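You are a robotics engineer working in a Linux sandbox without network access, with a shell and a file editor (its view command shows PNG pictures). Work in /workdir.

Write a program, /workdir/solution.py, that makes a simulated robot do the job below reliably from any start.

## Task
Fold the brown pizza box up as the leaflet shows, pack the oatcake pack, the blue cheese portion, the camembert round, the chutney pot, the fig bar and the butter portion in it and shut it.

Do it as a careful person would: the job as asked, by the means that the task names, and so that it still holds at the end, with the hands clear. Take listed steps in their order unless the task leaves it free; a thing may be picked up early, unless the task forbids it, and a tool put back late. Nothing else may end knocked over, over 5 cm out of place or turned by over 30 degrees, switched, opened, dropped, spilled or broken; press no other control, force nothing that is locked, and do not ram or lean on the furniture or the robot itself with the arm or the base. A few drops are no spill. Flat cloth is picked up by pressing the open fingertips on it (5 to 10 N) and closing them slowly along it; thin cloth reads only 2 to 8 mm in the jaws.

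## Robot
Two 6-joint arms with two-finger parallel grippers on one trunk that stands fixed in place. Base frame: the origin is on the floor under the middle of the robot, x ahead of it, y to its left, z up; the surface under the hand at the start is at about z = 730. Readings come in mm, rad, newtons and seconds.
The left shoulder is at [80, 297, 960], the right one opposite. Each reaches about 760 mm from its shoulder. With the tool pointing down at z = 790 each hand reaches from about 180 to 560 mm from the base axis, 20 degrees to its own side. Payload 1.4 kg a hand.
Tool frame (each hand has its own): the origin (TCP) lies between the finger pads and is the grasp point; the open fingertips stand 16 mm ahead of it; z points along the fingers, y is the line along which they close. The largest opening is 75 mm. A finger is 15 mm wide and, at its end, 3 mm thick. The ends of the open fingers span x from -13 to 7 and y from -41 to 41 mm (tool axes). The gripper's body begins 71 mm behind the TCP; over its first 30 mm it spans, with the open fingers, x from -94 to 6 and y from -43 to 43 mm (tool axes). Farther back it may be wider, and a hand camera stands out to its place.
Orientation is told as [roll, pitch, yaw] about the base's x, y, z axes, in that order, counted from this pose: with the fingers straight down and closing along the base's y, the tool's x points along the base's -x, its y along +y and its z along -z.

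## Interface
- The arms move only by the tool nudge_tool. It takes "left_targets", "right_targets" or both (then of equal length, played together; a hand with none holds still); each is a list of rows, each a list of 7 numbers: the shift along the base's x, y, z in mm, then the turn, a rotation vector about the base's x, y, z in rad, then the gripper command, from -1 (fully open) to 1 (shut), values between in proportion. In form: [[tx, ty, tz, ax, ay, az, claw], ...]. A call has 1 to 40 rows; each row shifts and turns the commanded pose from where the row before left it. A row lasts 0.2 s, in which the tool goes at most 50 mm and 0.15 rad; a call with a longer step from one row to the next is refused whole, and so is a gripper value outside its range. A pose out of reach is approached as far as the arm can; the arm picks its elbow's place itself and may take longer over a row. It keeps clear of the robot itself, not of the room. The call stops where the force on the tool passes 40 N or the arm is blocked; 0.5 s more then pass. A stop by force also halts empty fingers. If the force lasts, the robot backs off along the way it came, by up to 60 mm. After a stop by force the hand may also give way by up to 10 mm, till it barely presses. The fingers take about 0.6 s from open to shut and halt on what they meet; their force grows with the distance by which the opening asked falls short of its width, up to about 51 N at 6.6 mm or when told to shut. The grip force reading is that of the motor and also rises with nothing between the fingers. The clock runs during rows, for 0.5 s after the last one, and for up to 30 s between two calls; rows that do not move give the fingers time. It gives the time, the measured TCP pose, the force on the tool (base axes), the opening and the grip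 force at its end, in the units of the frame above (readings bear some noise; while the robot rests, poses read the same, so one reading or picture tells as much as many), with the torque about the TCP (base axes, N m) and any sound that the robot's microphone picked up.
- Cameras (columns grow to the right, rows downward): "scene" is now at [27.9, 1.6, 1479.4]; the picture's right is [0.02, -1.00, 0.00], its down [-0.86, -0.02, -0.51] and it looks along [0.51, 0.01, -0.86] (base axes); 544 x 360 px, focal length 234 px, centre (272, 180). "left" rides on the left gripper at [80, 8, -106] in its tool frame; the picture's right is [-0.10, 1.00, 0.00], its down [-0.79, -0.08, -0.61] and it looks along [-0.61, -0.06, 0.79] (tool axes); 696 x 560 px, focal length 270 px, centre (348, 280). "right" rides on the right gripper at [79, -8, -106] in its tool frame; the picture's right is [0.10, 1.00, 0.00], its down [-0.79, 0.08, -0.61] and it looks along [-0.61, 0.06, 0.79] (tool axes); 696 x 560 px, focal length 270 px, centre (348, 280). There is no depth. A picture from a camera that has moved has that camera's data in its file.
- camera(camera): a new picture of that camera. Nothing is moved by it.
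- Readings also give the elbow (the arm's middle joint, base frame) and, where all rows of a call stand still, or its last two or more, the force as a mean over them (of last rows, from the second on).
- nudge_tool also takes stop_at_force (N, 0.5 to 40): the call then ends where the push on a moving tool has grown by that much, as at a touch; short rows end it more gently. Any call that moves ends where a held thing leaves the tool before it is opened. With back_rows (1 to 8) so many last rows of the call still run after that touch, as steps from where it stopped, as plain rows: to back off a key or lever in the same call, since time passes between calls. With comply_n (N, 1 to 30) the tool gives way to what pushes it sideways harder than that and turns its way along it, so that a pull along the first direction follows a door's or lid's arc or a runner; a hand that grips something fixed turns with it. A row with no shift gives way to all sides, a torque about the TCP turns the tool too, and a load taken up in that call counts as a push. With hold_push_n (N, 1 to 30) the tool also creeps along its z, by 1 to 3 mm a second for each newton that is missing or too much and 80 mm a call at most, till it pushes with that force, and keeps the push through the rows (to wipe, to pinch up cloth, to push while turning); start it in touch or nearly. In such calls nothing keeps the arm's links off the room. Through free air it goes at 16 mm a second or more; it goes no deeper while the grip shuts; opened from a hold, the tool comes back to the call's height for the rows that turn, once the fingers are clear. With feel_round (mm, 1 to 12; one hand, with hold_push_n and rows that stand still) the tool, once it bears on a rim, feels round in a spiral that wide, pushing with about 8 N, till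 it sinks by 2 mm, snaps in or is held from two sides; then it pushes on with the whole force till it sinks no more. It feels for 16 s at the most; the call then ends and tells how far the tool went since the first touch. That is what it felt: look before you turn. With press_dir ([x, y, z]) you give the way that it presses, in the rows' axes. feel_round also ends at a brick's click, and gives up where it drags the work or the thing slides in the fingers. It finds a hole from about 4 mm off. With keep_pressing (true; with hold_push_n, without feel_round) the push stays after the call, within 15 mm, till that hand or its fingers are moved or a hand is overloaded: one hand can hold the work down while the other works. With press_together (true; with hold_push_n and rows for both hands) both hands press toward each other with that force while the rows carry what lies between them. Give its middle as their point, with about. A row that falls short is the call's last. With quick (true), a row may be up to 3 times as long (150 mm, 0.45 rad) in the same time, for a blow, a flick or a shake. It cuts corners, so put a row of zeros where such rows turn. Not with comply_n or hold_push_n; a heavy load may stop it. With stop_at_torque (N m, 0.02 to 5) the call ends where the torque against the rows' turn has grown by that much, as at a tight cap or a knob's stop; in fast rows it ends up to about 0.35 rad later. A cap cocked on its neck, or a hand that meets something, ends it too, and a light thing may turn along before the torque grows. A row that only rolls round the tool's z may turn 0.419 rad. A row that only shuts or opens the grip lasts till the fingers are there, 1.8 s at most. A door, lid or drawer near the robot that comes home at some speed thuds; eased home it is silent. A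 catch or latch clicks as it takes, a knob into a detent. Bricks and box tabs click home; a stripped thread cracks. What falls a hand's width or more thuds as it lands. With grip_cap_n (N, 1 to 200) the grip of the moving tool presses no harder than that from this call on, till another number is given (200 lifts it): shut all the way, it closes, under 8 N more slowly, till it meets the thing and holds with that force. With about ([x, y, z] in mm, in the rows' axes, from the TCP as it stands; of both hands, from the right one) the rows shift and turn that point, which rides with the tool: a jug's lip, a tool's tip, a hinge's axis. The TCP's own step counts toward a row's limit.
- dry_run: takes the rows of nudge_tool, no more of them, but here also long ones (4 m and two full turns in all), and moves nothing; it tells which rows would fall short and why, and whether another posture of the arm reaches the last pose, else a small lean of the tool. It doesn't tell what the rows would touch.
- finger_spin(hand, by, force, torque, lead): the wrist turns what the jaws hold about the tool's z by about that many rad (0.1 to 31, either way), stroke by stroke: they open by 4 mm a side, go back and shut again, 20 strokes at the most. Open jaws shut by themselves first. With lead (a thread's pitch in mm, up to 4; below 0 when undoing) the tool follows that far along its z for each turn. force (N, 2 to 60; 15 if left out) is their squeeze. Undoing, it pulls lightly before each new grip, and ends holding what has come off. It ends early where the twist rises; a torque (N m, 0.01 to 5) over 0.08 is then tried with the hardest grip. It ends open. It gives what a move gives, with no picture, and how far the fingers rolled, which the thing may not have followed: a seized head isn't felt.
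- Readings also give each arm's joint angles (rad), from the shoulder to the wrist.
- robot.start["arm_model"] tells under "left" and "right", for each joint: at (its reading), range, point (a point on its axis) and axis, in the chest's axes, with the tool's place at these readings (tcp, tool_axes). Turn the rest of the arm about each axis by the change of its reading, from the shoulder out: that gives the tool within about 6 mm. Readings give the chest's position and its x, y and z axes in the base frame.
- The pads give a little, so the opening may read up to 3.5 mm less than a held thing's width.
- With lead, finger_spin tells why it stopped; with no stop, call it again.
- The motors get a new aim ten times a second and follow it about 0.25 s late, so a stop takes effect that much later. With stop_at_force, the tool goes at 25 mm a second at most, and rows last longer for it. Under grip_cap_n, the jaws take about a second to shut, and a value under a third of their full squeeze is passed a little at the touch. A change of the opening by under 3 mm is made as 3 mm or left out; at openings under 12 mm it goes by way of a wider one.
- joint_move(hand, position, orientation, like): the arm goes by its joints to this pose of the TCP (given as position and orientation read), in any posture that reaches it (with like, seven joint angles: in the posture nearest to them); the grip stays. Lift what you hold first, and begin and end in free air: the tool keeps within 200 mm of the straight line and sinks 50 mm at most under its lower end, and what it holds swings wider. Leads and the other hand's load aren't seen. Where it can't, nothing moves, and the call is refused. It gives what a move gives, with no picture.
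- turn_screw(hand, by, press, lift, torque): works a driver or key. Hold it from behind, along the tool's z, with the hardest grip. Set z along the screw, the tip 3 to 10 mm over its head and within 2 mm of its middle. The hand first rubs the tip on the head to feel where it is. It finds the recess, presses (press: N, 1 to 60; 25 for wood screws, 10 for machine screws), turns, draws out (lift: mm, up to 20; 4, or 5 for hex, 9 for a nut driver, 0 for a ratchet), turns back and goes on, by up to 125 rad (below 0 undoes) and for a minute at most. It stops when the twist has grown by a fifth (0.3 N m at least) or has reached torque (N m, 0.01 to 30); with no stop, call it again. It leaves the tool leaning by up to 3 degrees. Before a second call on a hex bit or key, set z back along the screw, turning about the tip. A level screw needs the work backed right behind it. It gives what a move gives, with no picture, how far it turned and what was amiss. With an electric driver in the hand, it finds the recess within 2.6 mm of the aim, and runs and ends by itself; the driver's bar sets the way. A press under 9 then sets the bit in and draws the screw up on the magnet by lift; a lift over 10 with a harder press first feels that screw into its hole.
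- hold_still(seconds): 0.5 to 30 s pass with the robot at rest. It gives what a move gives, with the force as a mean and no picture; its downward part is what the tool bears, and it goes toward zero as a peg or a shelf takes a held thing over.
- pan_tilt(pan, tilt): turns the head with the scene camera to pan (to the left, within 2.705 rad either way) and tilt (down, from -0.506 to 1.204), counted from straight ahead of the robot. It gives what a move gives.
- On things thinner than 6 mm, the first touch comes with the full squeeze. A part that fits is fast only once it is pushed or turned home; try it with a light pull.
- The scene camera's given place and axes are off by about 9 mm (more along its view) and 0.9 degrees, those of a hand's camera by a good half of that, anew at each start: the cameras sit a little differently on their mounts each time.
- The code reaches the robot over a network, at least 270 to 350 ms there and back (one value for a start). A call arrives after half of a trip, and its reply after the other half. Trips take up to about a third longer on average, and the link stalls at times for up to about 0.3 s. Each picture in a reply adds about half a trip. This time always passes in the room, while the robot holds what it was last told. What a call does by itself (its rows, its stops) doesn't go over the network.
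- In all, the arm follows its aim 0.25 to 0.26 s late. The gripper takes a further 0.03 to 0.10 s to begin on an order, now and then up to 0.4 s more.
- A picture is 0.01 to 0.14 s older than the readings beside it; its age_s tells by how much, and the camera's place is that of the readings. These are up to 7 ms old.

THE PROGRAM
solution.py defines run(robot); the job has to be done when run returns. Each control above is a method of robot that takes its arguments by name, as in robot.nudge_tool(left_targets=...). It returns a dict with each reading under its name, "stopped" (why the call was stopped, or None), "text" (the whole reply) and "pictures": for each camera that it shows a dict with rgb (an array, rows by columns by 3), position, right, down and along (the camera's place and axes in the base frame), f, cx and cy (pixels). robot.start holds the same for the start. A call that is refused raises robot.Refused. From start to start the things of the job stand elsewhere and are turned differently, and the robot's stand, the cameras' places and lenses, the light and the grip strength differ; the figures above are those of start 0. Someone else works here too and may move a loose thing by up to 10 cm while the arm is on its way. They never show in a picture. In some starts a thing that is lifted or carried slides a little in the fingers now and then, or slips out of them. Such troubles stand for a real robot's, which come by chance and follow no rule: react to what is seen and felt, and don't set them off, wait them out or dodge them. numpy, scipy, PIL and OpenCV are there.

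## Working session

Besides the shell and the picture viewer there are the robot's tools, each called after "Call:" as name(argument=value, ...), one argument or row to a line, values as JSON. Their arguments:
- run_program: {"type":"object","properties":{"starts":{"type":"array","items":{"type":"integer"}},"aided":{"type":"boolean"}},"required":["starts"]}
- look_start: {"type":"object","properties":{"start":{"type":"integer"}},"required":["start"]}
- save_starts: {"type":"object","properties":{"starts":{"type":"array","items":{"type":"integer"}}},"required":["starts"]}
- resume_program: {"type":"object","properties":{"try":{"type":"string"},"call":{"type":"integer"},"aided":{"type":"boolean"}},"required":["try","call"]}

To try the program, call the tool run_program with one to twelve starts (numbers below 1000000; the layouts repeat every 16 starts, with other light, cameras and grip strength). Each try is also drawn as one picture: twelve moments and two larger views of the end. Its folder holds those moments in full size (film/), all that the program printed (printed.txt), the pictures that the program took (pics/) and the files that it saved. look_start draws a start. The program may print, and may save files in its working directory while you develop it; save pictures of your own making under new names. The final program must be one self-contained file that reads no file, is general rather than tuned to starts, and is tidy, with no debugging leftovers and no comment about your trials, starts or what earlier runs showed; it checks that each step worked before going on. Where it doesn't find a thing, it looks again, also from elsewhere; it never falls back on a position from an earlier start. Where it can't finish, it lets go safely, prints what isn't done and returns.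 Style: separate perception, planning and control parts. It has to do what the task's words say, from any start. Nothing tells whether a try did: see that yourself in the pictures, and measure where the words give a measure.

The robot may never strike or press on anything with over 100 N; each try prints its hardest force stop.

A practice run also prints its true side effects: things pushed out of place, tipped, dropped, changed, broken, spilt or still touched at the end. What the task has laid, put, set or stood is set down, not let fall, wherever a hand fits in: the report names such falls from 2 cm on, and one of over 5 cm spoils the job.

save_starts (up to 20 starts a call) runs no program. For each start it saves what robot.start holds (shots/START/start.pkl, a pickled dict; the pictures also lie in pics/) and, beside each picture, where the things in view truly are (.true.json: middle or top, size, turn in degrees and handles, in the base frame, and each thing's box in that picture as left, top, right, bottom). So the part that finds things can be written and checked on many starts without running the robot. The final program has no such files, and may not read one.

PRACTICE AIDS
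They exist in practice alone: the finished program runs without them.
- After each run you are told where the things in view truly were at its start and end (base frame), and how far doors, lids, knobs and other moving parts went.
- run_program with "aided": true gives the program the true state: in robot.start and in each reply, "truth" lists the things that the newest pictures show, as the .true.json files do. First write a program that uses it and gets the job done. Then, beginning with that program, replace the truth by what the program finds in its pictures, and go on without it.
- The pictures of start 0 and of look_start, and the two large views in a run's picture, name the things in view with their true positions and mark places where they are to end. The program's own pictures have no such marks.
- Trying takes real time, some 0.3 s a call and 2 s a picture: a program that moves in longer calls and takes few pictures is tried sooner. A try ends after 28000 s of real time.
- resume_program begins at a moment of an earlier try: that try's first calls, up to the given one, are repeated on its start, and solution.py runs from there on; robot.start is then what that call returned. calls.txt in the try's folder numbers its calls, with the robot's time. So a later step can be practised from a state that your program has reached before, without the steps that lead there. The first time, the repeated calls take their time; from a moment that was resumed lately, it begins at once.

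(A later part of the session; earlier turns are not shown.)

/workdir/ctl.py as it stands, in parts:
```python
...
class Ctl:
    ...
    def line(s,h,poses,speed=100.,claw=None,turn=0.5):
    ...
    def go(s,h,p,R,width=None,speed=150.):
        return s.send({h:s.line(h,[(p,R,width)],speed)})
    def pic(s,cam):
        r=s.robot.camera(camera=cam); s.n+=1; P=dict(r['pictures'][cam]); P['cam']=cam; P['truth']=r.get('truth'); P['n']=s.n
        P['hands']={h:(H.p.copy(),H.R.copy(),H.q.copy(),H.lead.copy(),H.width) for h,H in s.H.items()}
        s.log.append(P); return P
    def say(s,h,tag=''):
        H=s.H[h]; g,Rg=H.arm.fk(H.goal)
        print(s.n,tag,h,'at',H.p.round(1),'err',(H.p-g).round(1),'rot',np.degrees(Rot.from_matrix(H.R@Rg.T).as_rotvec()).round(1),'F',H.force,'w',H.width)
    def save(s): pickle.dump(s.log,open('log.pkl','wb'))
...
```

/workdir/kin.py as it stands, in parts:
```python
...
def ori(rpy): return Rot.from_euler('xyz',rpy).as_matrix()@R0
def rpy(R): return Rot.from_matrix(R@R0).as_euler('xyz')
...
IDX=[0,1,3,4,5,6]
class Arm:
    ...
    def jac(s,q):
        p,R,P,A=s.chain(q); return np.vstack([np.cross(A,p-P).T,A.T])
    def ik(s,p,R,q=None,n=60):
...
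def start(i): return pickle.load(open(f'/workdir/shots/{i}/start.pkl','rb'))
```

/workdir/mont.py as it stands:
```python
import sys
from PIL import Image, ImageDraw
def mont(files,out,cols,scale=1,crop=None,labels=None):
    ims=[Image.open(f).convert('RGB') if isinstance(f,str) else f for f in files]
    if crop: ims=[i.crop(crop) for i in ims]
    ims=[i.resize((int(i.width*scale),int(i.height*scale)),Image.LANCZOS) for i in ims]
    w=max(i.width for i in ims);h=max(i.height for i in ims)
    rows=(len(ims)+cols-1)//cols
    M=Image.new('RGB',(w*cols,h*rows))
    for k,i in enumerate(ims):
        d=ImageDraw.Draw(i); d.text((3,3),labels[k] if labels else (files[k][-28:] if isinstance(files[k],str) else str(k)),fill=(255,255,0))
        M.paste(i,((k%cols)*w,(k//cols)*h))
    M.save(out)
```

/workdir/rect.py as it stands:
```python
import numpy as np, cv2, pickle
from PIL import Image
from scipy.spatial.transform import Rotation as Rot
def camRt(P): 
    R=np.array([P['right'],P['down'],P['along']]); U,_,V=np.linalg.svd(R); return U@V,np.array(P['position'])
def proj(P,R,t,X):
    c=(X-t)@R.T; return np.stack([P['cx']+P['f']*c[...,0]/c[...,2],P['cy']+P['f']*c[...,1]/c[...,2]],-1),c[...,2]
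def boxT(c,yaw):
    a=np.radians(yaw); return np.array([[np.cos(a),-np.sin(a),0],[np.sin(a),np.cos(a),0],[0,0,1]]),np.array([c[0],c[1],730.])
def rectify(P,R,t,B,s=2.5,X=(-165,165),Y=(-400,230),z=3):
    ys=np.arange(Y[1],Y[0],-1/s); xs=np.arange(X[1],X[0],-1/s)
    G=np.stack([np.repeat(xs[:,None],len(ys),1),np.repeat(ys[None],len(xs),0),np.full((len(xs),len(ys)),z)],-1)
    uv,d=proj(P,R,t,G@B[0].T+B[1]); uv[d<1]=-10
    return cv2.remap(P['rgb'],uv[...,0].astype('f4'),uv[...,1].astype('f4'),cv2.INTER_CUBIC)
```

View /workdir/v/m2.png

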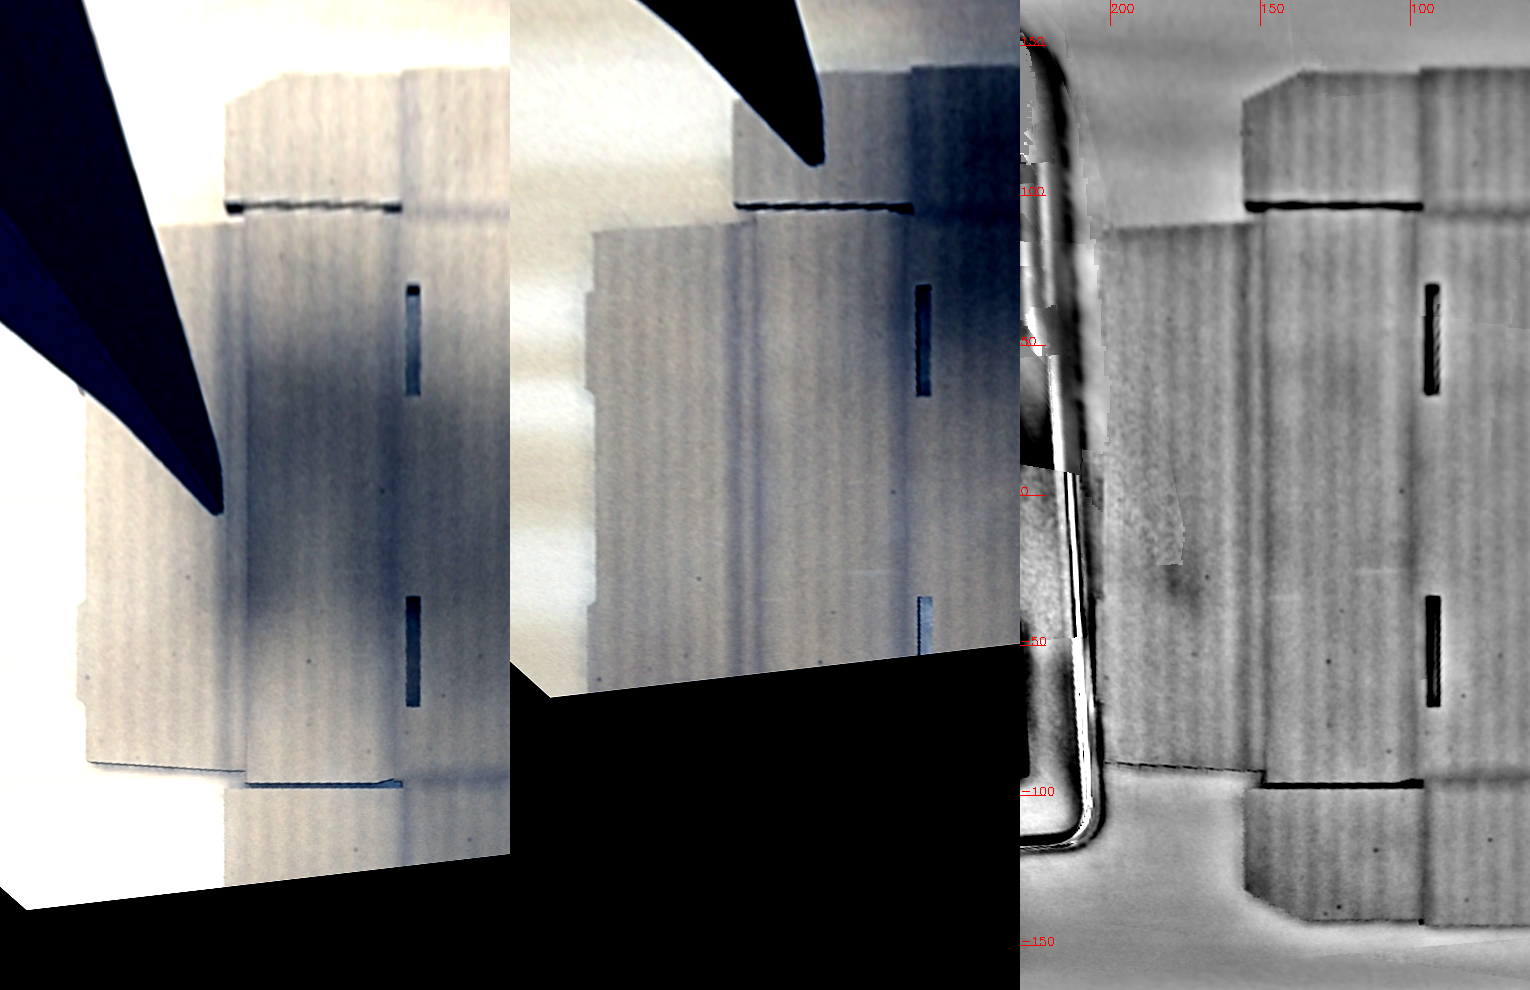

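```bash
cd /workdir
cat >> ctl.py <<'E'
def angles(truth):
    T={t['name'][16:]:t for t in truth or [] if t['name'].startswith('brown pizza box')}
    s=' '.join(f"{n.replace('right','R').replace('left','L').replace(' ','_')}={t['now']:.0f}" for n,t in T.items() if 'now' in t and abs(t['now'])>=.5)
    if '' in T: s+=f" box={T['']['centre']} {T['']['yaw']} tilt{T['']['tilt']}"
    return s
def toolR(z,y):
    z=np.array(z,float); z/=np.linalg.norm(z); y=np.array(y,float); y-=z*(y@z); y/=np.linalg.norm(y)
    return np.c_[np.cross(y,z),y,z]
def tcp_for(tip,R,side=0,width=0): return np.array(tip,float)-R@np.array([0,side*(width/2+1.5),16.])
E
cat > e3.py <<'E'
def run(robot):
    C=Ctl(robot); d=np.radians; a=d(1.5); B=Rot.from_euler('z',a).as_matrix(); c=np.array([419,-136,730.])
    W=lambda x,y,z:c+B@np.array([x,y,z],float)
    def st(h,tag): C.say(h,tag); print('     ',angles(C.last.get('truth')))
    RL=ori(d([0,-40,-70]))
    C.go('right',[280,-200,900],ori(d([0,0,0])))
    C.go('left',tcp_for(W(20,30,60),RL),RL,75)
    for z in (15,6,2,-2,-6,-10,-15):
        C.go('left',tcp_for(W(20,30,z),RL),RL,75,40); st('left',f'z{z}')
    t=d(45); R=toolR(B@[np.sin(t),0,-np.cos(t)],B@[-1,0,0])
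    print(rpy(R))
    C.go('right',tcp_for(W(-160,-20,60),R,1,40),R,40); print(C.Rt.q)
    C.pic('scene')
    for z in (15,5,0,-4):
        C.go('right',tcp_for(W(-155,-20,z),R,1,40),R,40,40); st('right',f'z{z}')
    C.pic('right')
    for x in (-148,-142,-136,-130,-124):
        C.go('right',tcp_for(W(x,-20,-4),R,1,40),R,40,30); st('right',f'x{x}')
    C.pic('right');C.pic('scene'); st('right','')
    for x,z in ((-122,2),(-120,8),(-116,16),(-110,24),(-100,30)):
        C.go('right',tcp_for(W(x,-20,z),R,1,40),R,40,30); st('right',f'x{x} z{z}')
    C.pic('right');C.pic('scene'); st('right','')
    C.go('right',tcp_for(W(-170,-20,30),R,1,40),R,40,60); C.pic('scene');st('right','')
    C.save()
E
cat kin.py ctl.py e3.py > solution.py
```

```text
(no output)
```

Call:
run_program(
  starts=[3],
  aided=true,
)

```text
start 3: the program ran to its end; ended at 41 s after 32 calls; force stops 0; side effects: graze is still touched; picture: runs/006_start3/film.png
truly, at the start (base frame, mm): brown pizza box middle [419.0, -136.0, 731.0], turned -179.0 degrees; oatcake pack middle [337.0, 185.0, 743.0], turned -85.0 degrees; brown pizza box inside top [419.0, -138.0, 733.0], turned -179.0 degrees; blue cheese portion middle [343.0, 109.0, 742.0], turned -85.0 degrees; camembert round middle [422.0, 192.0, 743.0], turned -85.0 degrees; chutney pot middle [428.0, 117.0, 743.0], turned -85.0 degrees; fig bar middle [506.0, 200.0, 742.0], turned -85.0 degrees; butter portion middle [513.0, 124.0, 742.0], turned -85.0 degrees; brown pizza box right front ear middle [297.0, -14.0, 731.0], turned to -0.0 degrees (shut 90.0, open 0.0); brown pizza box right side middle [300.0, -139.0, 731.0], turned to 0.0 degrees (shut 90.0, open 0.0); brown pizza box front wall middle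 [415.0, -12.0, 731.0], turned to -0.0 degrees (shut 90.0, open 0.0); brown pizza box wall top middle [415.0, 15.0, 731.0], turned to -0.0 degrees (shut 90.0, open 0.0); brown pizza box inner wall middle [414.0, 43.0, 731.0], turned to 0.0 degrees (shut 90.0, open 0.0); brown pizza box right back ear middle [303.0, -262.0, 731.0], turned to 0.0 degrees (shut 90.0, open 0.0); steel tray middle [425.0, 154.0, 736.0], turned -85.0 degrees; brown pizza box left front ear middle [534.0, -8.0, 731.0], turned to -0.0 degrees (shut 90.0, open 0.0)
truly, at the end (base frame, mm): brown pizza box middle [425.0, -150.0, 731.0], turned -179.0 degrees; oatcake pack middle [337.0, 185.0, 743.0], turned -85.0 degrees; brown pizza box inside top [425.0, -152.0, 733.0], turned -179.0 degrees; blue cheese portion middle [343.0, 109.0, 742.0], turned -85.0 degrees; camembert round middle [422.0, 192.0, 743.0], turned -85.0 degrees; chutney pot middle [428.0, 117.0, 743.0], turned -85.0 degrees; fig bar middle [506.0, 200.0, 742.0], turned -85.0 degrees; butter portion middle [513.0, 124.0, 742.0], turned -85.0 degrees; brown pizza box front wall middle [422.0, -27.0, 732.0], turned to 0.0 degrees (shut 90.0, open 0.0); brown pizza box left side middle [543.0, -148.0, 732.0], turned to 0.0 degrees (shut 90.0, open 0.0); brown pizza box wall top middle [422.0, 1.0, 732.0], turned to -0.0 degrees (shut 90.0, open 0.0); brown pizza box left front ear middle [541.0, -23.0, 732.0], turned to 0.0 degrees (shut 90.0, open 0.0); brown pizza box right side middle [306.0, -153.0, 732.0], turned to 0.0 degrees (shut 90.0, open 0.0); brown pizza box inner wall middle [421.0, 29.0, 732.0], turned to -0.0 degrees (shut 90.0, open 0.0); brown pizza box right front ear middle [304.0, -28.0, 732.0], turned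 to 0.0 degrees (shut 90.0, open 0.0); brown pizza box back wall middle [427.0, -274.0, 731.0], turned to 0.0 degrees (shut 90.0, open 0.0)
truly, parts that move: brown pizza box right front ear turns from 90 (shut) to 0 (open) degrees: -0 at the start, -0 to -0 on the way, 0 at the end; brown pizza box right side turns from 90 (shut) to 0 (open) degrees: 0 at the start, 0 to 0 on the way, 0 at the end; brown pizza box front wall turns from 90 (shut) to 0 (open) degrees: -0 at the start, -0 to -0 on the way, 0 at the end; brown pizza box wall top turns from 90 (shut) to 0 (open) degrees: -0 at the start, -0 to -0 on the way, -0 at the end; brown pizza box inner wall turns from 90 (shut) to 0 (open) degrees: 0 at the start, 0 to 0 on the way, -0 at the end; brown pizza box right back ear turns from 90 (shut) to 0 (open) degrees: 0 at the start, 0 to 0 on the way, 0 at the end; brown pizza box left front ear turns from 90 (shut) to 0 (open) degrees: -0 at the start, -0 to -0 on the way, 0 at the end; brown pizza box back wall turns from 90 (shut) to 0 (open) degrees: -0 at the start, -0 to -0 on the way, 0 at the end
at [ 262.4 -163.1  803. ] err [-6.1 -3.2 41.5] rot [-0.5  0.4  0.1] F [-2.   0.9  3.8] w 40.1
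       box=[424.0, -149.0, 731.0] -179.0 tilt0
14 z0 right at [ 262.3 -163.2  803. ] err [-6.2 -3.3 46.5] rot [-0.5  0.4  0.1] F [-1.3  1.   3.2] w 40.1
       box=[424.0, -149.0, 731.0] -179.0 tilt0
15 z-4 right at [ 262.3 -163.3  802.9] err [-6.2 -3.4 50.4] rot [-0.5  0.4  0.1] F [-1.9  0.9  3.2] w 40.1
       box=[424.0, -149.0, 731.0] -179.0 tilt0
17 x-148 right at [ 268.8 -166.5  803.7] err [-6.7 -6.7 51.2] rot [-1.1  0.1 -0.2] F [-2.3 -0.5  4. ] w 40.1
       box=[424.0, -149.0, 731.0] -179.0 tilt0
18 x-142 right at [ 274.8 -169.   803.3] err [-6.7 -9.4 50.8] rot [-1.3  0.1 -0.4] F [-2.9 -1.3  2.1] w 40.1
       box=[424.0, -150.0, 731.0] -179.0 tilt0
19 x-136 right at [ 279.  -170.8  802.5] err [ -8.5 -11.3  50. ] rot [-1.8  0.4 -0.4] F [-2.8 -2.2  2.7] w 40.1
       box=[424.0, -150.0, 731.0] -179.0 tilt0
20 x-130 right at [ 285.  -170.8  802.8] err [ -8.5 -11.5  50.3] rot [-1.8  0.2 -0.3] F [-3.2 -1.8  2.8] w 40.1
       box=[424.0, -150.0, 731.0] -179.0 tilt0
21 x-124 right at [ 291.  -170.9  802.2] err [ -8.5 -11.8  49.7] rot [-1.8  0.  -0.4] F [-2.9 -1.7  3.5] w 40.1
       box=[424.0, -150.0, 731.0] -179.0 tilt0
23  right at [ 291.  -170.9  802.2] err [ -8.5 -11.8  49.7] rot [-1.8  0.  -0.4] F [-2.9 -1.7  3.5] w 40.1
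       box=[424.0, -150.0, 731.0] -179.0 tilt0
24 x-122 z2 right at [ 295.8 -166.1  812.8] err [-5.7 -7.  54.3] rot [-1.1 -0.5 -0.1] F [-0.8  0.4 -5. ] w 40.1
       box=[424.0, -150.0, 731.0] -179.0 tilt0
25 x-120 z8 right at [ 297.  -168.8  816.4] err [-6.5 -9.8 51.9] rot [-1.4 -0.1 -0.2] F [-1.3 -0.2 -5. ] w 40.1
       box=[424.0, -150.0, 731.0] -179.0 tilt0
26 x-116 z16 right at [ 301.  -167.7  825.8] err [-6.5 -8.8 53.3] rot [-1.1 -0.4 -0.2] F [-1.4  1.2 -3.6] w 40.1
       box=[424.0, -150.0, 731.0] -179.0 tilt0
27 x-110 z24 right at [ 306.9 -168.1  833.4] err [-6.5 -9.3 52.9] rot [-1.2 -0.3 -0.3] F [-0.5  0.9 -3.6] w 40.1
       box=[424.0, -150.0, 731.0] -179.0 tilt0
28 x-100 z30 right at [ 317.  -168.6  839.5] err [ -6.4 -10.1  53. ] rot [-1.2 -0.2 -0.4] F [-1.2  0.7 -4.1] w 40.1
       box=[425.0, -150.0, 731.0] -179.0 tilt0
30  right at [ 317.  -168.6  839.5] err [ -6.4 -10.1  53. ] rot [-1.2 -0.2 -0.4] F [-1.2  0.7 -4.1] w 40.1
       box=[425.0, -150.0, 731.0] -179.0 tilt0
32  right at [ 248.1 -171.2  840.4] err [ -5.4 -10.9  53.9] rot [-1.7  0.4 -0. ] F [ 2.5  2.4 -1.8] w 40.1
       box=[425.0, -150.0, 731.0] -179.0 tilt0
```

```bash
cd /workdir; head -24 runs/006_start3/printed.txt
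```

```text
3 z15 left at [431.7 -97.1 758.4] err [-3.  -1.3  1.1] rot [ 0.1  0.4 -0.4] F [0.4 0.7 3. ] w 75.1
       box=[419.0, -136.0, 731.0] -179.0 tilt0
4 z6 left at [ 433.6 -100.1  757.9] err [-1.1 -4.3  9.6] rot [-0.8 -0.1 -0.6] F [-2.   2.8  6.3] w 75.1
       box=[419.0, -138.0, 731.0] -179.0 tilt0
5 z2 left at [ 434.2 -102.4  757.4] err [-0.5 -6.6 13.1] rot [-1.4 -0.4 -0.9] F [-1.7  2.9  8.7] w 75.1
       box=[419.0, -139.0, 731.0] -179.0 tilt0
6 z-2 left at [ 434.8 -103.4  757.1] err [ 0.1 -7.6 16.8] rot [-1.7 -0.5 -1. ] F [-5.1  5.3  9.2] w 75.1
       box=[420.0, -141.0, 731.0] -179.0 tilt0
7 z-6 left at [ 435.1 -104.2  756.3] err [ 0.4 -8.4 20. ] rot [-2.3 -0.4 -1.2] F [-5.7  6.8  9.9] w 75.1
       box=[420.0, -142.0, 731.0] -179.0 tilt0
8 z-10 left at [ 437.6 -108.1  756.7] err [  2.9 -12.3  24.4] rot [-3.3 -0.9 -1.5] F [-4.5  7.2 11.5] w 75.1
       box=[422.0, -145.0, 732.0] -179.0 tilt0
9 z-15 left at [ 440.1 -111.4  756.3] err [  5.4 -15.6  29. ] rot [-3.8 -1.1 -1.7] F [-5.9  7.  11.3] w 75.1
       box=[424.0, -149.0, 731.0] -179.0 tilt0
[-0.785  0.     1.597]
[ 1.135  0.113  2.779 -0.132  2.247 -0.598]
12 z15 right at [ 261.7 -164.3  802.7] err [-6.8 -4.4 31.2] rot [-0.8  0.6  0.1] F [-1.6  0.3  3. ] w 40.1
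       box=[424.0, -149.0, 731.0] -179.0 tilt0
13 z5 right at [ 262.4 -163.1  803. ] err [-6.1 -3.2 41.5] rot [-0.5  0.4  0.1] F [-2.   0.9  3.8] w 40.1
       box=[424.0, -149.0, 731.0] -179.0 tilt0
14 z0 right at [ 262.3 -163.2  803. ] err [-6.2 -3.3 46.5] rot [-0.5  0.4  0.1] F [-1.3  1.   3.2] w 40.1
       box=[424.0, -149.0, 731.0] -179.0 tilt0
15 z-4 right at [ 262.3 -163.3  802.9] err [-6.2 -3.4 50.4] rot [-0.5  0.4  0.1] F [-1.9  0.9  3.2] w 40.1
       box=[424.0, -149.0, 731.0] -179.0 tilt0
```

View /workdir/runs/006_start3/film.png

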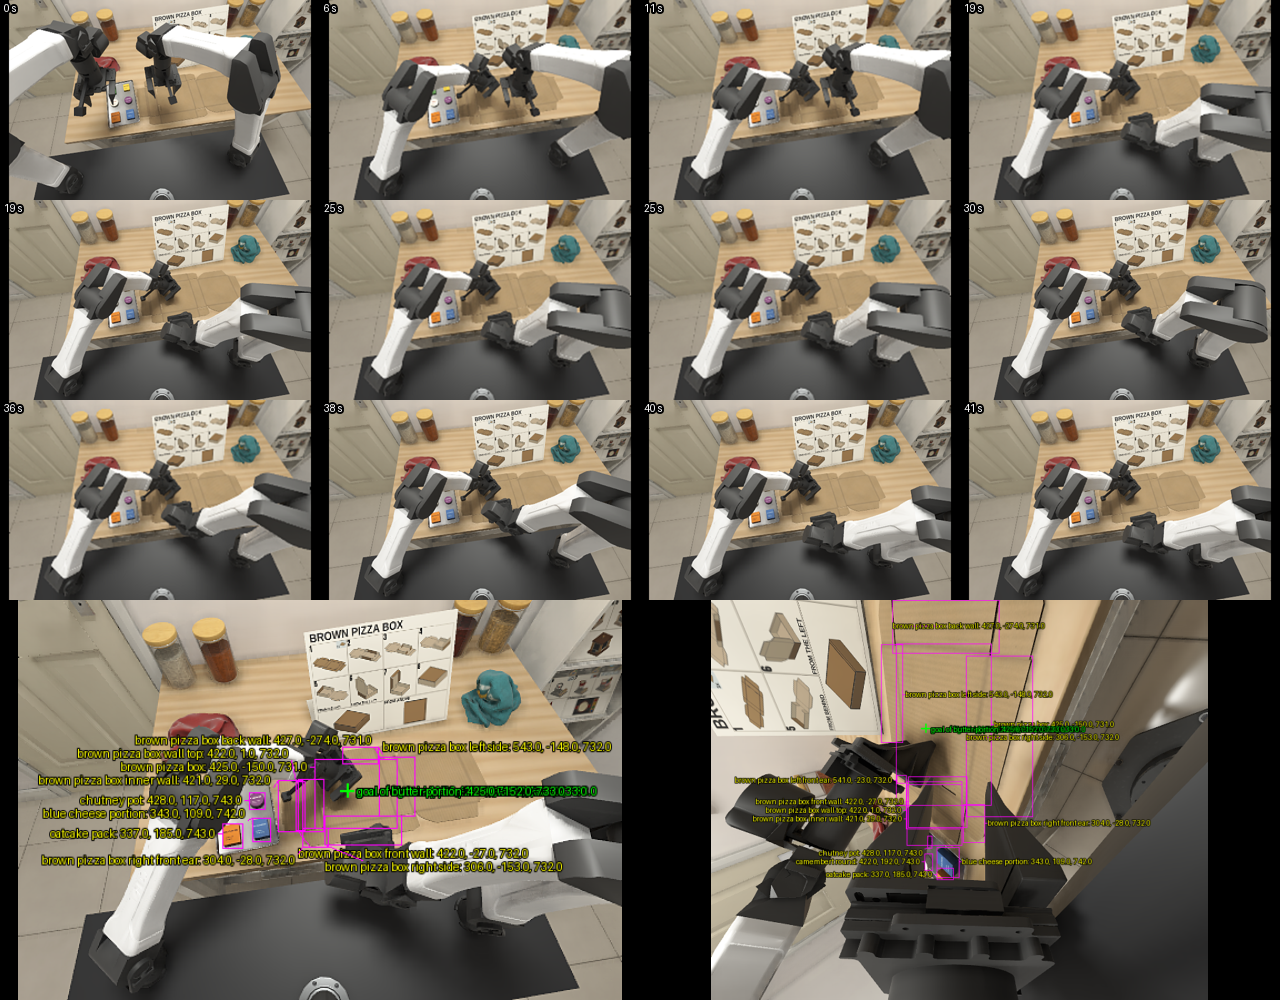

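```bash
cd /workdir; cat > e4.py <<'E'
def run(robot):
    C=Ctl(robot); d=np.radians
    C.go('left',[380,160,950],ori(d([0,-40,-70])),75)
    C.go('left',[380,110,930],ori(d([0,-85,-70])),75)
    for yaw,w in ((20,75),(20,0),(110,0),(110,75),(-70,75),(-70,0),(65,40)):
        C.go('right',[400,-50,810],ori(d([0,0,yaw])),w); C.say('right'); C.pic('left')
    C.go('right',[400,-50,810],ori(d([0,0,20])),0)
    C.go('right',[420,-10,880],ori(d([0,0,20])),0); C.pic('left')
    C.go('right',[420,-10,880],ori(d([0,0,110])),20); C.pic('left')
    C.go('right',[400,-250,880],ori(d([0,0,0])),20); C.pic('left')
    print(robot.dry_run(right_targets=[[-200,0,0,0,0,0,-1],[0,0,-100,0,-0.8,0,-1]])['text'])
    print(robot.dry_run(right_targets=[[0,300,0,0,0,0,-1]]))
    C.save()
E
cat kin.py ctl.py e4.py > solution.py
```

```text
(no output)
```

Call:
run_program(
  starts=[3],
  aided=true,
)

```text
start 3: the program ran to its end; ended at 50 s after 25 calls; force stops 0; side effects: none; picture: runs/007_start3/film.png
truly, at the start (base frame, mm): brown pizza box middle [419.0, -136.0, 731.0], turned -179.0 degrees; oatcake pack middle [337.0, 185.0, 743.0], turned -85.0 degrees; brown pizza box inside top [419.0, -138.0, 733.0], turned -179.0 degrees; blue cheese portion middle [343.0, 109.0, 742.0], turned -85.0 degrees; camembert round middle [422.0, 192.0, 743.0], turned -85.0 degrees; chutney pot middle [428.0, 117.0, 743.0], turned -85.0 degrees; fig bar middle [506.0, 200.0, 742.0], turned -85.0 degrees; butter portion middle [513.0, 124.0, 742.0], turned -85.0 degrees; brown pizza box right front ear middle [297.0, -14.0, 731.0], turned to -0.0 degrees (shut 90.0, open 0.0); brown pizza box right side middle [300.0, -139.0, 731.0], turned to 0.0 degrees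 (shut 90.0, open 0.0); brown pizza box front wall middle [415.0, -12.0, 731.0], turned to -0.0 degrees (shut 90.0, open 0.0); brown pizza box wall top middle [415.0, 15.0, 731.0], turned to -0.0 degrees (shut 90.0, open 0.0); brown pizza box inner wall middle [414.0, 43.0, 731.0], turned to 0.0 degrees (shut 90.0, open 0.0); brown pizza box right back ear middle [303.0, -262.0, 731.0], turned to 0.0 degrees (shut 90.0, open 0.0); steel tray middle [425.0, 154.0, 736.0], turned -85.0 degrees; brown pizza box left front ear middle [534.0, -8.0, 731.0], turned to -0.0 degrees (shut 90.0, open 0.0)
truly, at the end (base frame, mm): brown pizza box middle [419.0, -136.0, 731.0], turned -179.0 degrees; oatcake pack middle [337.0, 185.0, 743.0], turned -85.0 degrees; brown pizza box inside top [419.0, -138.0, 733.0], turned -179.0 degrees; blue cheese portion middle [343.0, 109.0, 742.0], turned -85.0 degrees; camembert round middle [422.0, 192.0, 743.0], turned -85.0 degrees; chutney pot middle [428.0, 117.0, 743.0], turned -85.0 degrees; fig bar middle [506.0, 200.0, 742.0], turned -85.0 degrees; butter portion middle [513.0, 124.0, 742.0], turned -85.0 degrees; brown pizza box back wall middle [422.0, -260.0, 731.0], turned to -0.0 degrees (shut 90.0, open 0.0); brown pizza box right back ear middle [303.0, -262.0, 731.0], turned to 0.0 degrees (shut 90.0, open 0.0); steel tray middle [425.0, 154.0, 736.0], turned -85.0 degrees; brown pizza box lid middle [425.0, -378.0, 731.0], turned to 0.0 degrees (shut 90.0, open 0.0); brown pizza box inner wall middle [414.0, 43.0, 731.0], turned to 0.0 degrees (shut 90.0, open 0.0); brown pizza box left back ear middle [540.0, -256.0, 731.0], turned to 0.0 degrees (shut 90.0, open 0.0); brown pizza box right side middle [300.0, -139.0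, 731.0], turned to 0.0 degrees (shut 90.0, open 0.0); brown pizza box wall top middle [415.0, 15.0, 731.0], turned to -0.0 degrees (shut 90.0, open 0.0)
truly, parts that move: brown pizza box right front ear turns from 90 (shut) to 0 (open) degrees: -0 at the start, -0 to -0 on the way, -0 at the end; brown pizza box right side turns from 90 (shut) to 0 (open) degrees: 0 at the start, 0 to 0 on the way, 0 at the end; brown pizza box front wall turns from 90 (shut) to 0 (open) degrees: -0 at the start, -0 to -0 on the way, -0 at the end; brown pizza box wall top turns from 90 (shut) to 0 (open) degrees: -0 at the start, -0 to -0 on the way, -0 at the end; brown pizza box inner wall turns from 90 (shut) to 0 (open) degrees: 0 at the start, 0 to 0 on the way, 0 at the end; brown pizza box right back ear turns from 90 (shut) to 0 (open) degrees: 0 at the start, 0 to 0 on the way, 0 at the end; brown pizza box left front ear turns from 90 (shut) to 0 (open) degrees: -0 at the start, -0 to -0 on the way, -0 at the end; brown pizza box left side turns from 90 (shut) to 0 (open) degrees: 0 at the start, 0 to 0 on the way, 0 at the end
], 'size': [44.0, 54.0, 18.0], 'yaw': -85.0, 'tilt': 0, 'foot_top_z': [734.0, 752.0]}, {'name': 'brown pizza box inside', 'top': [419.0, -138.0, 733.0], 'size': [161.0, 161.0], 'yaw': -179.0}, {'name': 'blue cheese portion', 'centre': [343.0, 109.0, 742.0], 'size': [40.0, 52.0, 17.0], 'yaw': -85.0, 'tilt': 0, 'foot_top_z': [734.0, 751.0]}, {'name': 'camembert round', 'centre': [422.0, 192.0, 743.0], 'size': [44.0, 44.0, 18.0], 'yaw': -85.0, 'tilt': 0, 'foot_top_z': [734.0, 752.0]}, {'name': 'chutney pot', 'centre': [428.0, 117.0, 743.0], 'size': [42.0, 42.0, 18.0], 'yaw': -85.0, 'tilt': 0, 'foot_top_z': [734.0, 752.0]}, {'name': 'fig bar', 'centre':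 [506.0, 200.0, 742.0], 'size': [30.0, 55.0, 17.0], 'yaw': -85.0, 'tilt': 0, 'foot_top_z': [734.0, 751.0]}, {'name': 'butter portion', 'centre': [513.0, 124.0, 742.0], 'size': [34.0, 42.0, 16.0], 'yaw': -85.0, 'tilt': 0, 'foot_top_z': [734.0, 750.0]}, {'name': 'brown pizza box back wall', 'centre': [422.0, -260.0, 731.0], 'moves': 'turns', 'axis': [-1.0, -0.03, 0.0], 'pivot': [421.0, -235.0, 731.0], 'now': -0.0, 'shut_open': [90.0, 0.0]}, {'name': 'brown pizza box right back ear', 'centre': [303.0, -262.0, 731.0], 'handles': [[308.0, -283.0, 731.0]], 'moves': 'turns', 'axis': [-1.0, -0.03, 0.0], 'pivot': [302.0, -235.0, 731.0], 'now': 0.0, 'shut_open': [90.0, 0.0]}, {'name': 'steel tray', 'centre': [425.0, 154.0, 736.0], 'size': [160.0, 270.0, 12.0], 'yaw': -85.0, 'tilt': 0, 'foot_top_z': [730.0, 742.0]}, {'name': 'brown pizza box lid', 'centre': [425.0, -378.0, 731.0], 'moves': 'turns', 'axis': [-1.0, -0.03, 0.0], 'pivot': [422.0, -284.0, 731.0], 'now': 0.0, 'shut_open': [90.0, 0.0]}, {'name': 'brown pizza box inner wall', 'centre': [414.0, 43.0, 731.0], 'handles': [[414.0, 59.0, 731.0]], 'moves': 'turns', 'axis': [1.0, 0.03, 0.0], 'pivot': [415.0, 19.0, 731.0], 'now': 0.0, 'shut_open': [90.0, 0.0]}, {'name': 'brown pizza box left back ear', 'centre': [540.0, -256.0, 731.0], 'handles': [[531.0, -278.0, 731.0]], 'moves': 'turns', 'axis': [-1.0, -0.03, 0.0], 'pivot': [540.0, -229.0, 731.0], 'now': 0.0, 'shut_open': [90.0, 0.0]}, {'name': 'brown pizza box right side', 'centre': [300.0, -139.0, 731.0], 'moves': 'turns', 'axis': [-0.03, 1.0, 0.0], 'pivot': [325.0, -139.0, 731.0], 'now': 0.0, 'shut_open': [90.0, 0.0]}, {'name': 'brown pizza box wall top', 'centre': [415.0, 15.0, 731.0], 'moves': 'turns', 'axis': [1.0, 0.03, 0.0], 'pivot': [415.0, 12.0, 731.0], 'now': -0.0, 'shut_open':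 [90.0, 0.0]}], 'pictures': {}}
```

```bash
cd /workdir; cut -c1-700 runs/007_start3/printed.txt; python3 - <<'E'
from rect import *
from mont import *
L=pickle.load(open('runs/007_start3/log.pkl','rb'))
out=[]
for i in (0,1,2,3,4,5):
    P=L[i]; p,Rt=P['hands']['right'][:2]; R,t=camRt(P)
    # rectify in a tool plane through the TCP
    s=2.2; a=np.arange(-125,125,1/s); z=np.arange(-230,40,1/s)
    ax=1 if i<2 else 0
    G=np.zeros((len(z),len(a),3)); G[...,ax]=a[None]; G[...,2]=z[:,None]
    uv,d=proj(P,R,t,G@Rt.T+p); im=cv2.remap(P['rgb'],uv[...,0].astype('f4'),uv[...,1].astype('f4'),cv2.INTER_CUBIC)
    im=(255*(im/255.)**.6).astype('u1')
    for v in range(-100,101,50): cv2.line(im,(int((v+125)*s),0),(int((v+125)*s),im.shape[0]),(255,0,0)); cv2.putText(im,str(v),(int((v+125)*s),25),0,.4,(255,0,0))
    for v in range(-200,41,50): cv2.line(im,(0,int((v+230)*s)),(im.shape[1],int((v+230)*s)),(255,0,0)); cv2.putText(im,str(v),(0,int((v+230)*s)),0,.4,(255,0,0))
    print(i,(t-p)@Rt)
    out.append(Image.fromarray(im))
mont(out,'v/m.png',3)
E
```

```text
3  right at [398.7 -48.1 808.5] err [-1.3  1.9 -1.5] rot [ 0.2  0.1 -0.2] F [-7.1 -3.4 -0.1] w 75.1
5  right at [401.1 -47.5 808.8] err [ 1.1  2.5 -1.2] rot [ 0.6 -0.3  0.2] F [-3.7 -2.2  0.3] w 0.0
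7  right at [397.  -50.6 804.3] err [-3.  -0.6 -5.7] rot [-0.2  0.8 -0.4] F [ 5.5  4.3 -1. ] w 0.0
9  right at [397.7 -51.2 803.7] err [-2.3 -1.2 -6.3] rot [-0.3  0.9  0.1] F [-1.5 -0.7  0.7] w 75.1
11  right at [397.2 -49.7 806.2] err [-2.8  0.3 -3.8] rot [0.1 0.9 1.3] F [ 5.7  3.6 -2. ] w 75.1
13  right at [398.4 -48.7 806.6] err [-1.6  1.3 -3.4] rot [ 0.4  0.4 -0.2] F [ 6.7  3.5 -2.4] w 0.0
15  right at [397.4 -50.  804.9] err [-2.6 -0.  -5.1] rot [ 0.   0.7 -0. ] F [ 5.7  4.5 -1.7] w 41.1
right hand would fall short: row 1, 2 (row 1: the arm would meet the robot's body; short by 6.0 mm and 0.0 rad; no clear posture reaches the last pose from here)
{'stopped': None, 'text': 'right hand would fall short: row 1 (row 1: joint 4 at its end (1 is at the shoulder); short by 6.0 mm and 0.0 rad; no clear posture reaches the last pose from here; it does with the tool turned by [0.262, 0.0, 0.0] rad about the base axes)', 'right hand would fall short': 'row 1 (row 1: joint 4 at its end (1 is at the shoulder); short by 6.0 mm and 0.0 rad; no clear posture reaches the last pose from here; it does with the tool turned by [0.262, 0.0, 0.0] rad about the base axes)', 'truth': [{'name': 'brown pizza box', 'centre': [419.0, -136.0, 731.0], 'size': [188.0, 198.0, 3.0], 'yaw': -179.0, 'tilt': 0, 'foot_top_z': [730.0, 733.0]}, {'name': 'oatcake pack', 'ce
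0 [-39.35831846 269.13092599 -45.3928127 ]
1 [-38.82862195 269.36284733 -43.56793081]
2 [-271.15948354  -39.70263672  -50.1185108 ]
3 [-271.52384753  -41.47852206  -51.27019048]
4 [269.394999    46.74280129 -46.37429288]
5 [270.12218355  38.59060181 -44.86425533]
```

View /workdir/v/m.png

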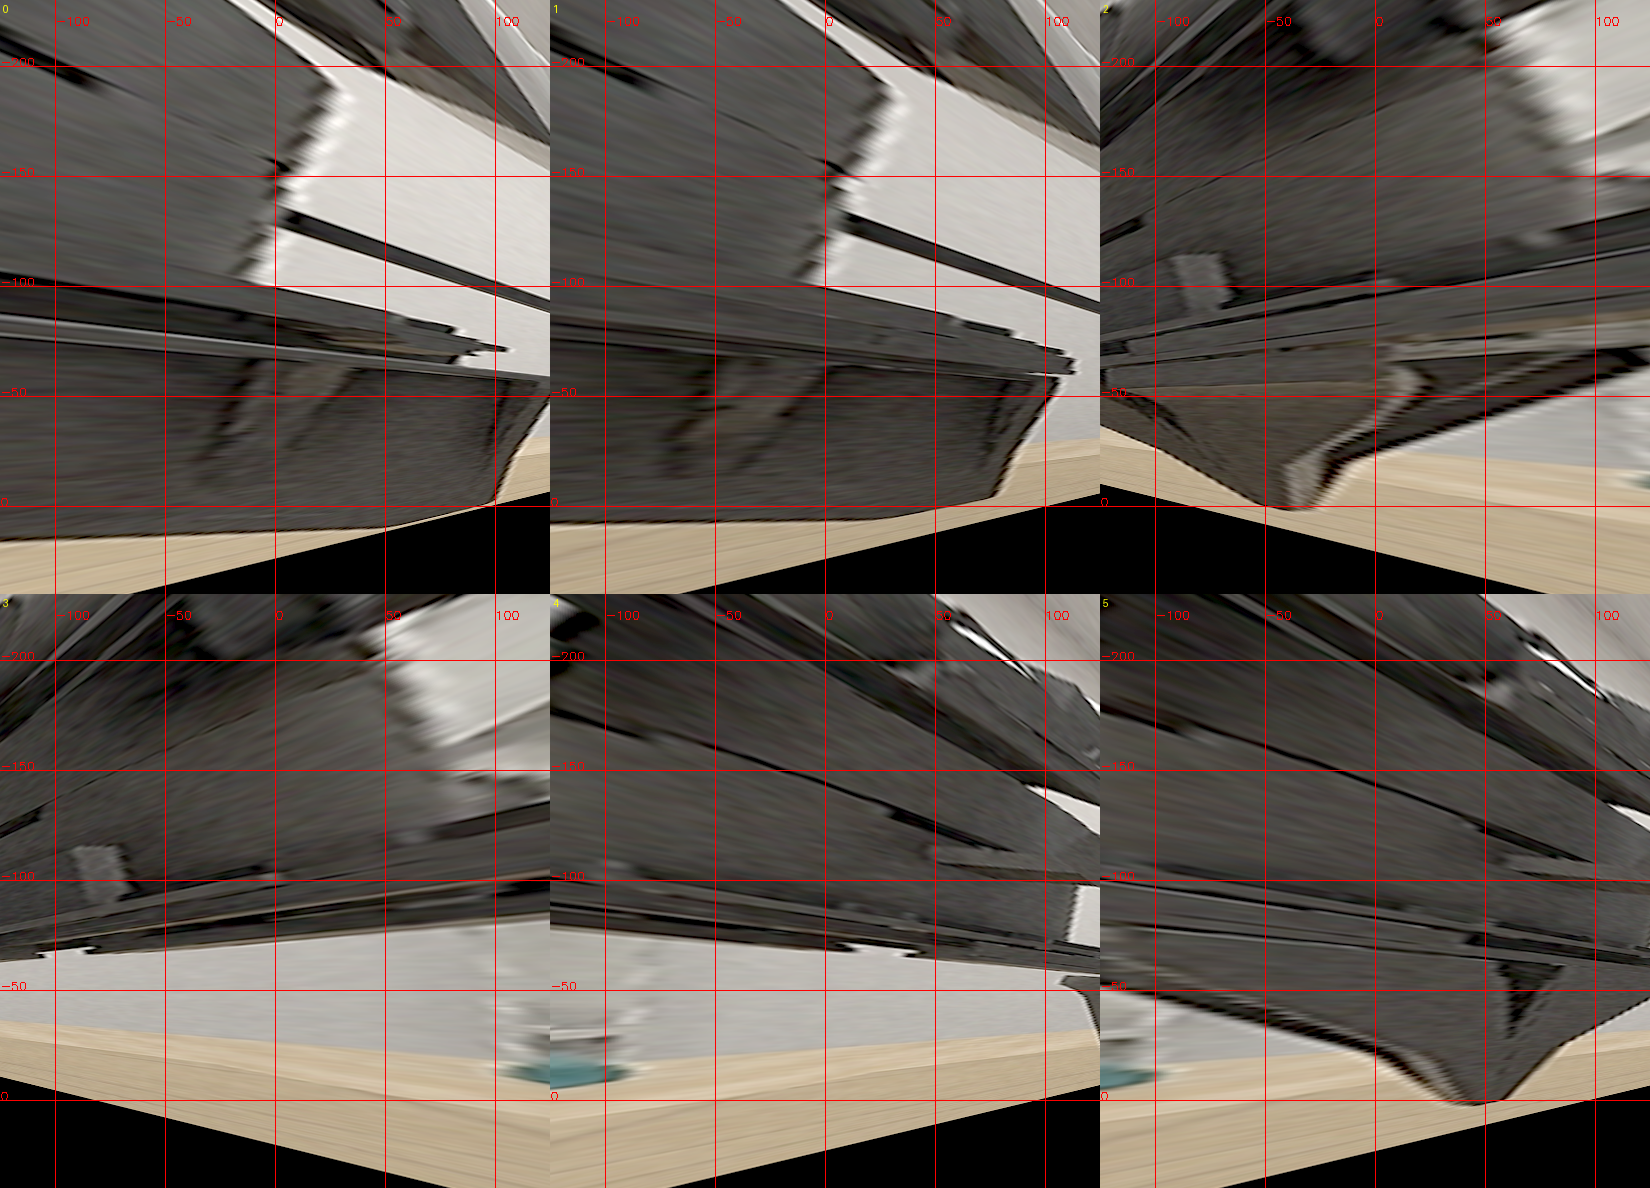

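```bash
cd /workdir; python3 - <<'E'
from rect import *
from mont import *
L=pickle.load(open('runs/007_start3/log.pkl','rb'))
out=[]
for i in (0,1,7,2,3,8):
    P=L[i]; p,Rt=P['hands']['right'][:2]; R,t=camRt(P)
    s=2.2; a=np.arange(-125,125,1/s); z=np.arange(-200,40,1/s)
    ax=0 if i in(0,1,7) else 1
    G=np.zeros((len(z),len(a),3)); G[...,ax]=a[None]; G[...,2]=z[:,None]
    if ax==1: G[...,0]=-20
    uv,d=proj(P,R,t,G@Rt.T+p); im=cv2.remap(P['rgb'],uv[...,0].astype('f4'),uv[...,1].astype('f4'),cv2.INTER_CUBIC)
    im=(255*(im/255.)**.6).astype('u1')
    for v in range(-100,101,50): cv2.line(im,(int((v+125)*s),0),(int((v+125)*s),im.shape[0]),(255,0,0)); cv2.putText(im,str(v),(int((v+125)*s),25),0,.4,(255,0,0))
    for v in range(-200,41,50): cv2.line(im,(0,int((v+200)*s)),(im.shape[1],int((v+200)*s)),(255,0,0)); cv2.putText(im,str(v),(0,int((v+200)*s)),0,.4,(255,0,0))
    print(i,(t-p)@Rt)
    out.append(Image.fromarray(im))
mont(out,'v/m.png',3)
E
```

```text
0 [-39.35831846 269.13092599 -45.3928127 ]
1 [-38.82862195 269.36284733 -43.56793081]
7 [  7.00869154 235.96453173  39.2227996 ]
2 [-271.15948354  -39.70263672  -50.1185108 ]
3 [-271.52384753  -41.47852206  -51.27019048]
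8 [-240.33250624   -4.1979014    21.20858481]
```

View /workdir/v/m.png

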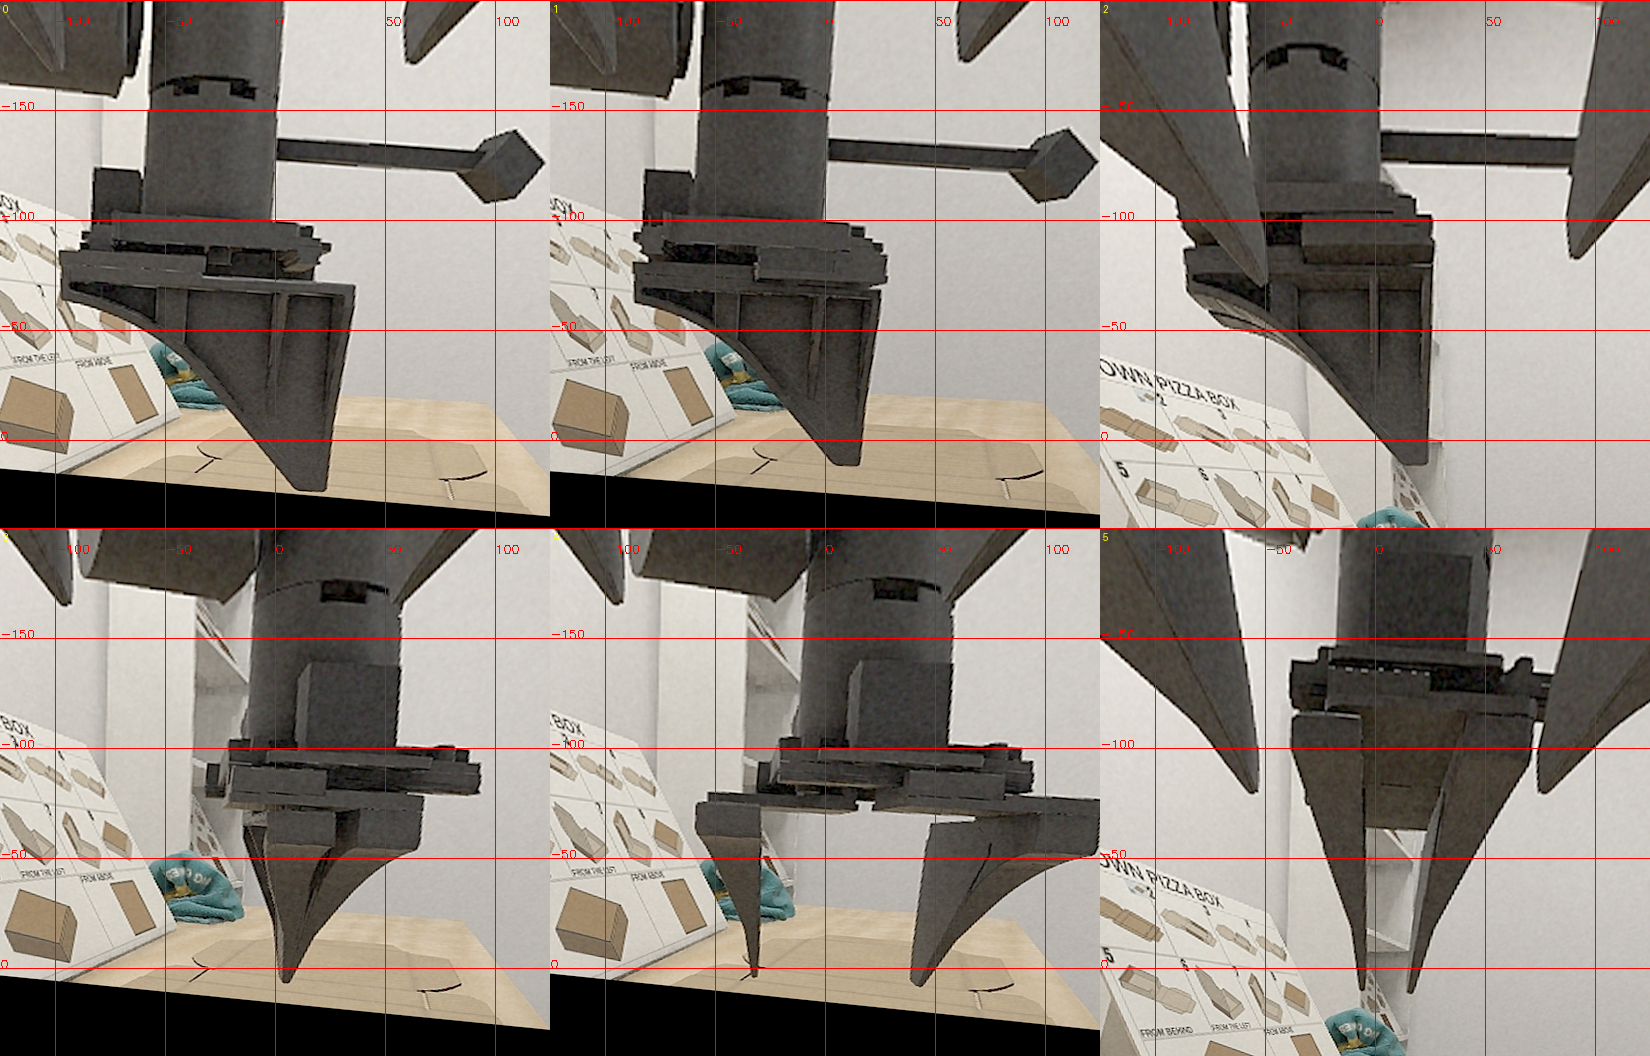

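```bash
cd /workdir
python3 - <<'E'
from kin import *
np.set_printoptions(precision=3,suppress=True,linewidth=170)
log=pickle.load(open('runs/003_start3/log.pkl','rb'))
st=start(3)
for h in('left','right'):
    a=Arm(st,h); E=[];T=[]
    for i,(qc,r) in enumerate(log[:103]):
        qj=np.array(r[h+'_joint angles'])[IDX]
        q,e=a.ik(np.array(r[h+'_position']),ori(r[h+'_orientation']),qj)
        J=a.jac(q); T.append(J[:3].T@r[h+'_ft_force']/1000+J[3:].T@r[h+'_moment']); E.append(qc[h]-q)
    E=np.array(E);T=np.array(T)
    for j in range(6):
        c=np.polyfit(E[:,j],T[:,j],1); print(h,j,c,np.corrcoef(E[:,j],T[:,j])[0,1].round(2),T[:,j].std().round(2))
E
```

```text
left 0 [-41.54   -0.025] -0.59 0.44
left 1 [-3.395  0.241] -0.09 0.62
left 2 [-86.92    0.083] -0.9 1.36
left 3 [14.84   0.254] 0.27 0.87
left 4 [0.368 0.004] 0.02 0.22
left 5 [-4.416 -0.016] -0.48 0.12
right 0 [-22.4     0.071] -0.25 0.45
right 1 [1.675 0.317] 0.05 0.67
right 2 [-99.781   0.169] -0.8 1.47
right 3 [15.206  0.375] 0.19 1.08
right 4 [-2.387  0.007] -0.19 0.18
right 5 [-5.715 -0.027] -0.53 0.12
```

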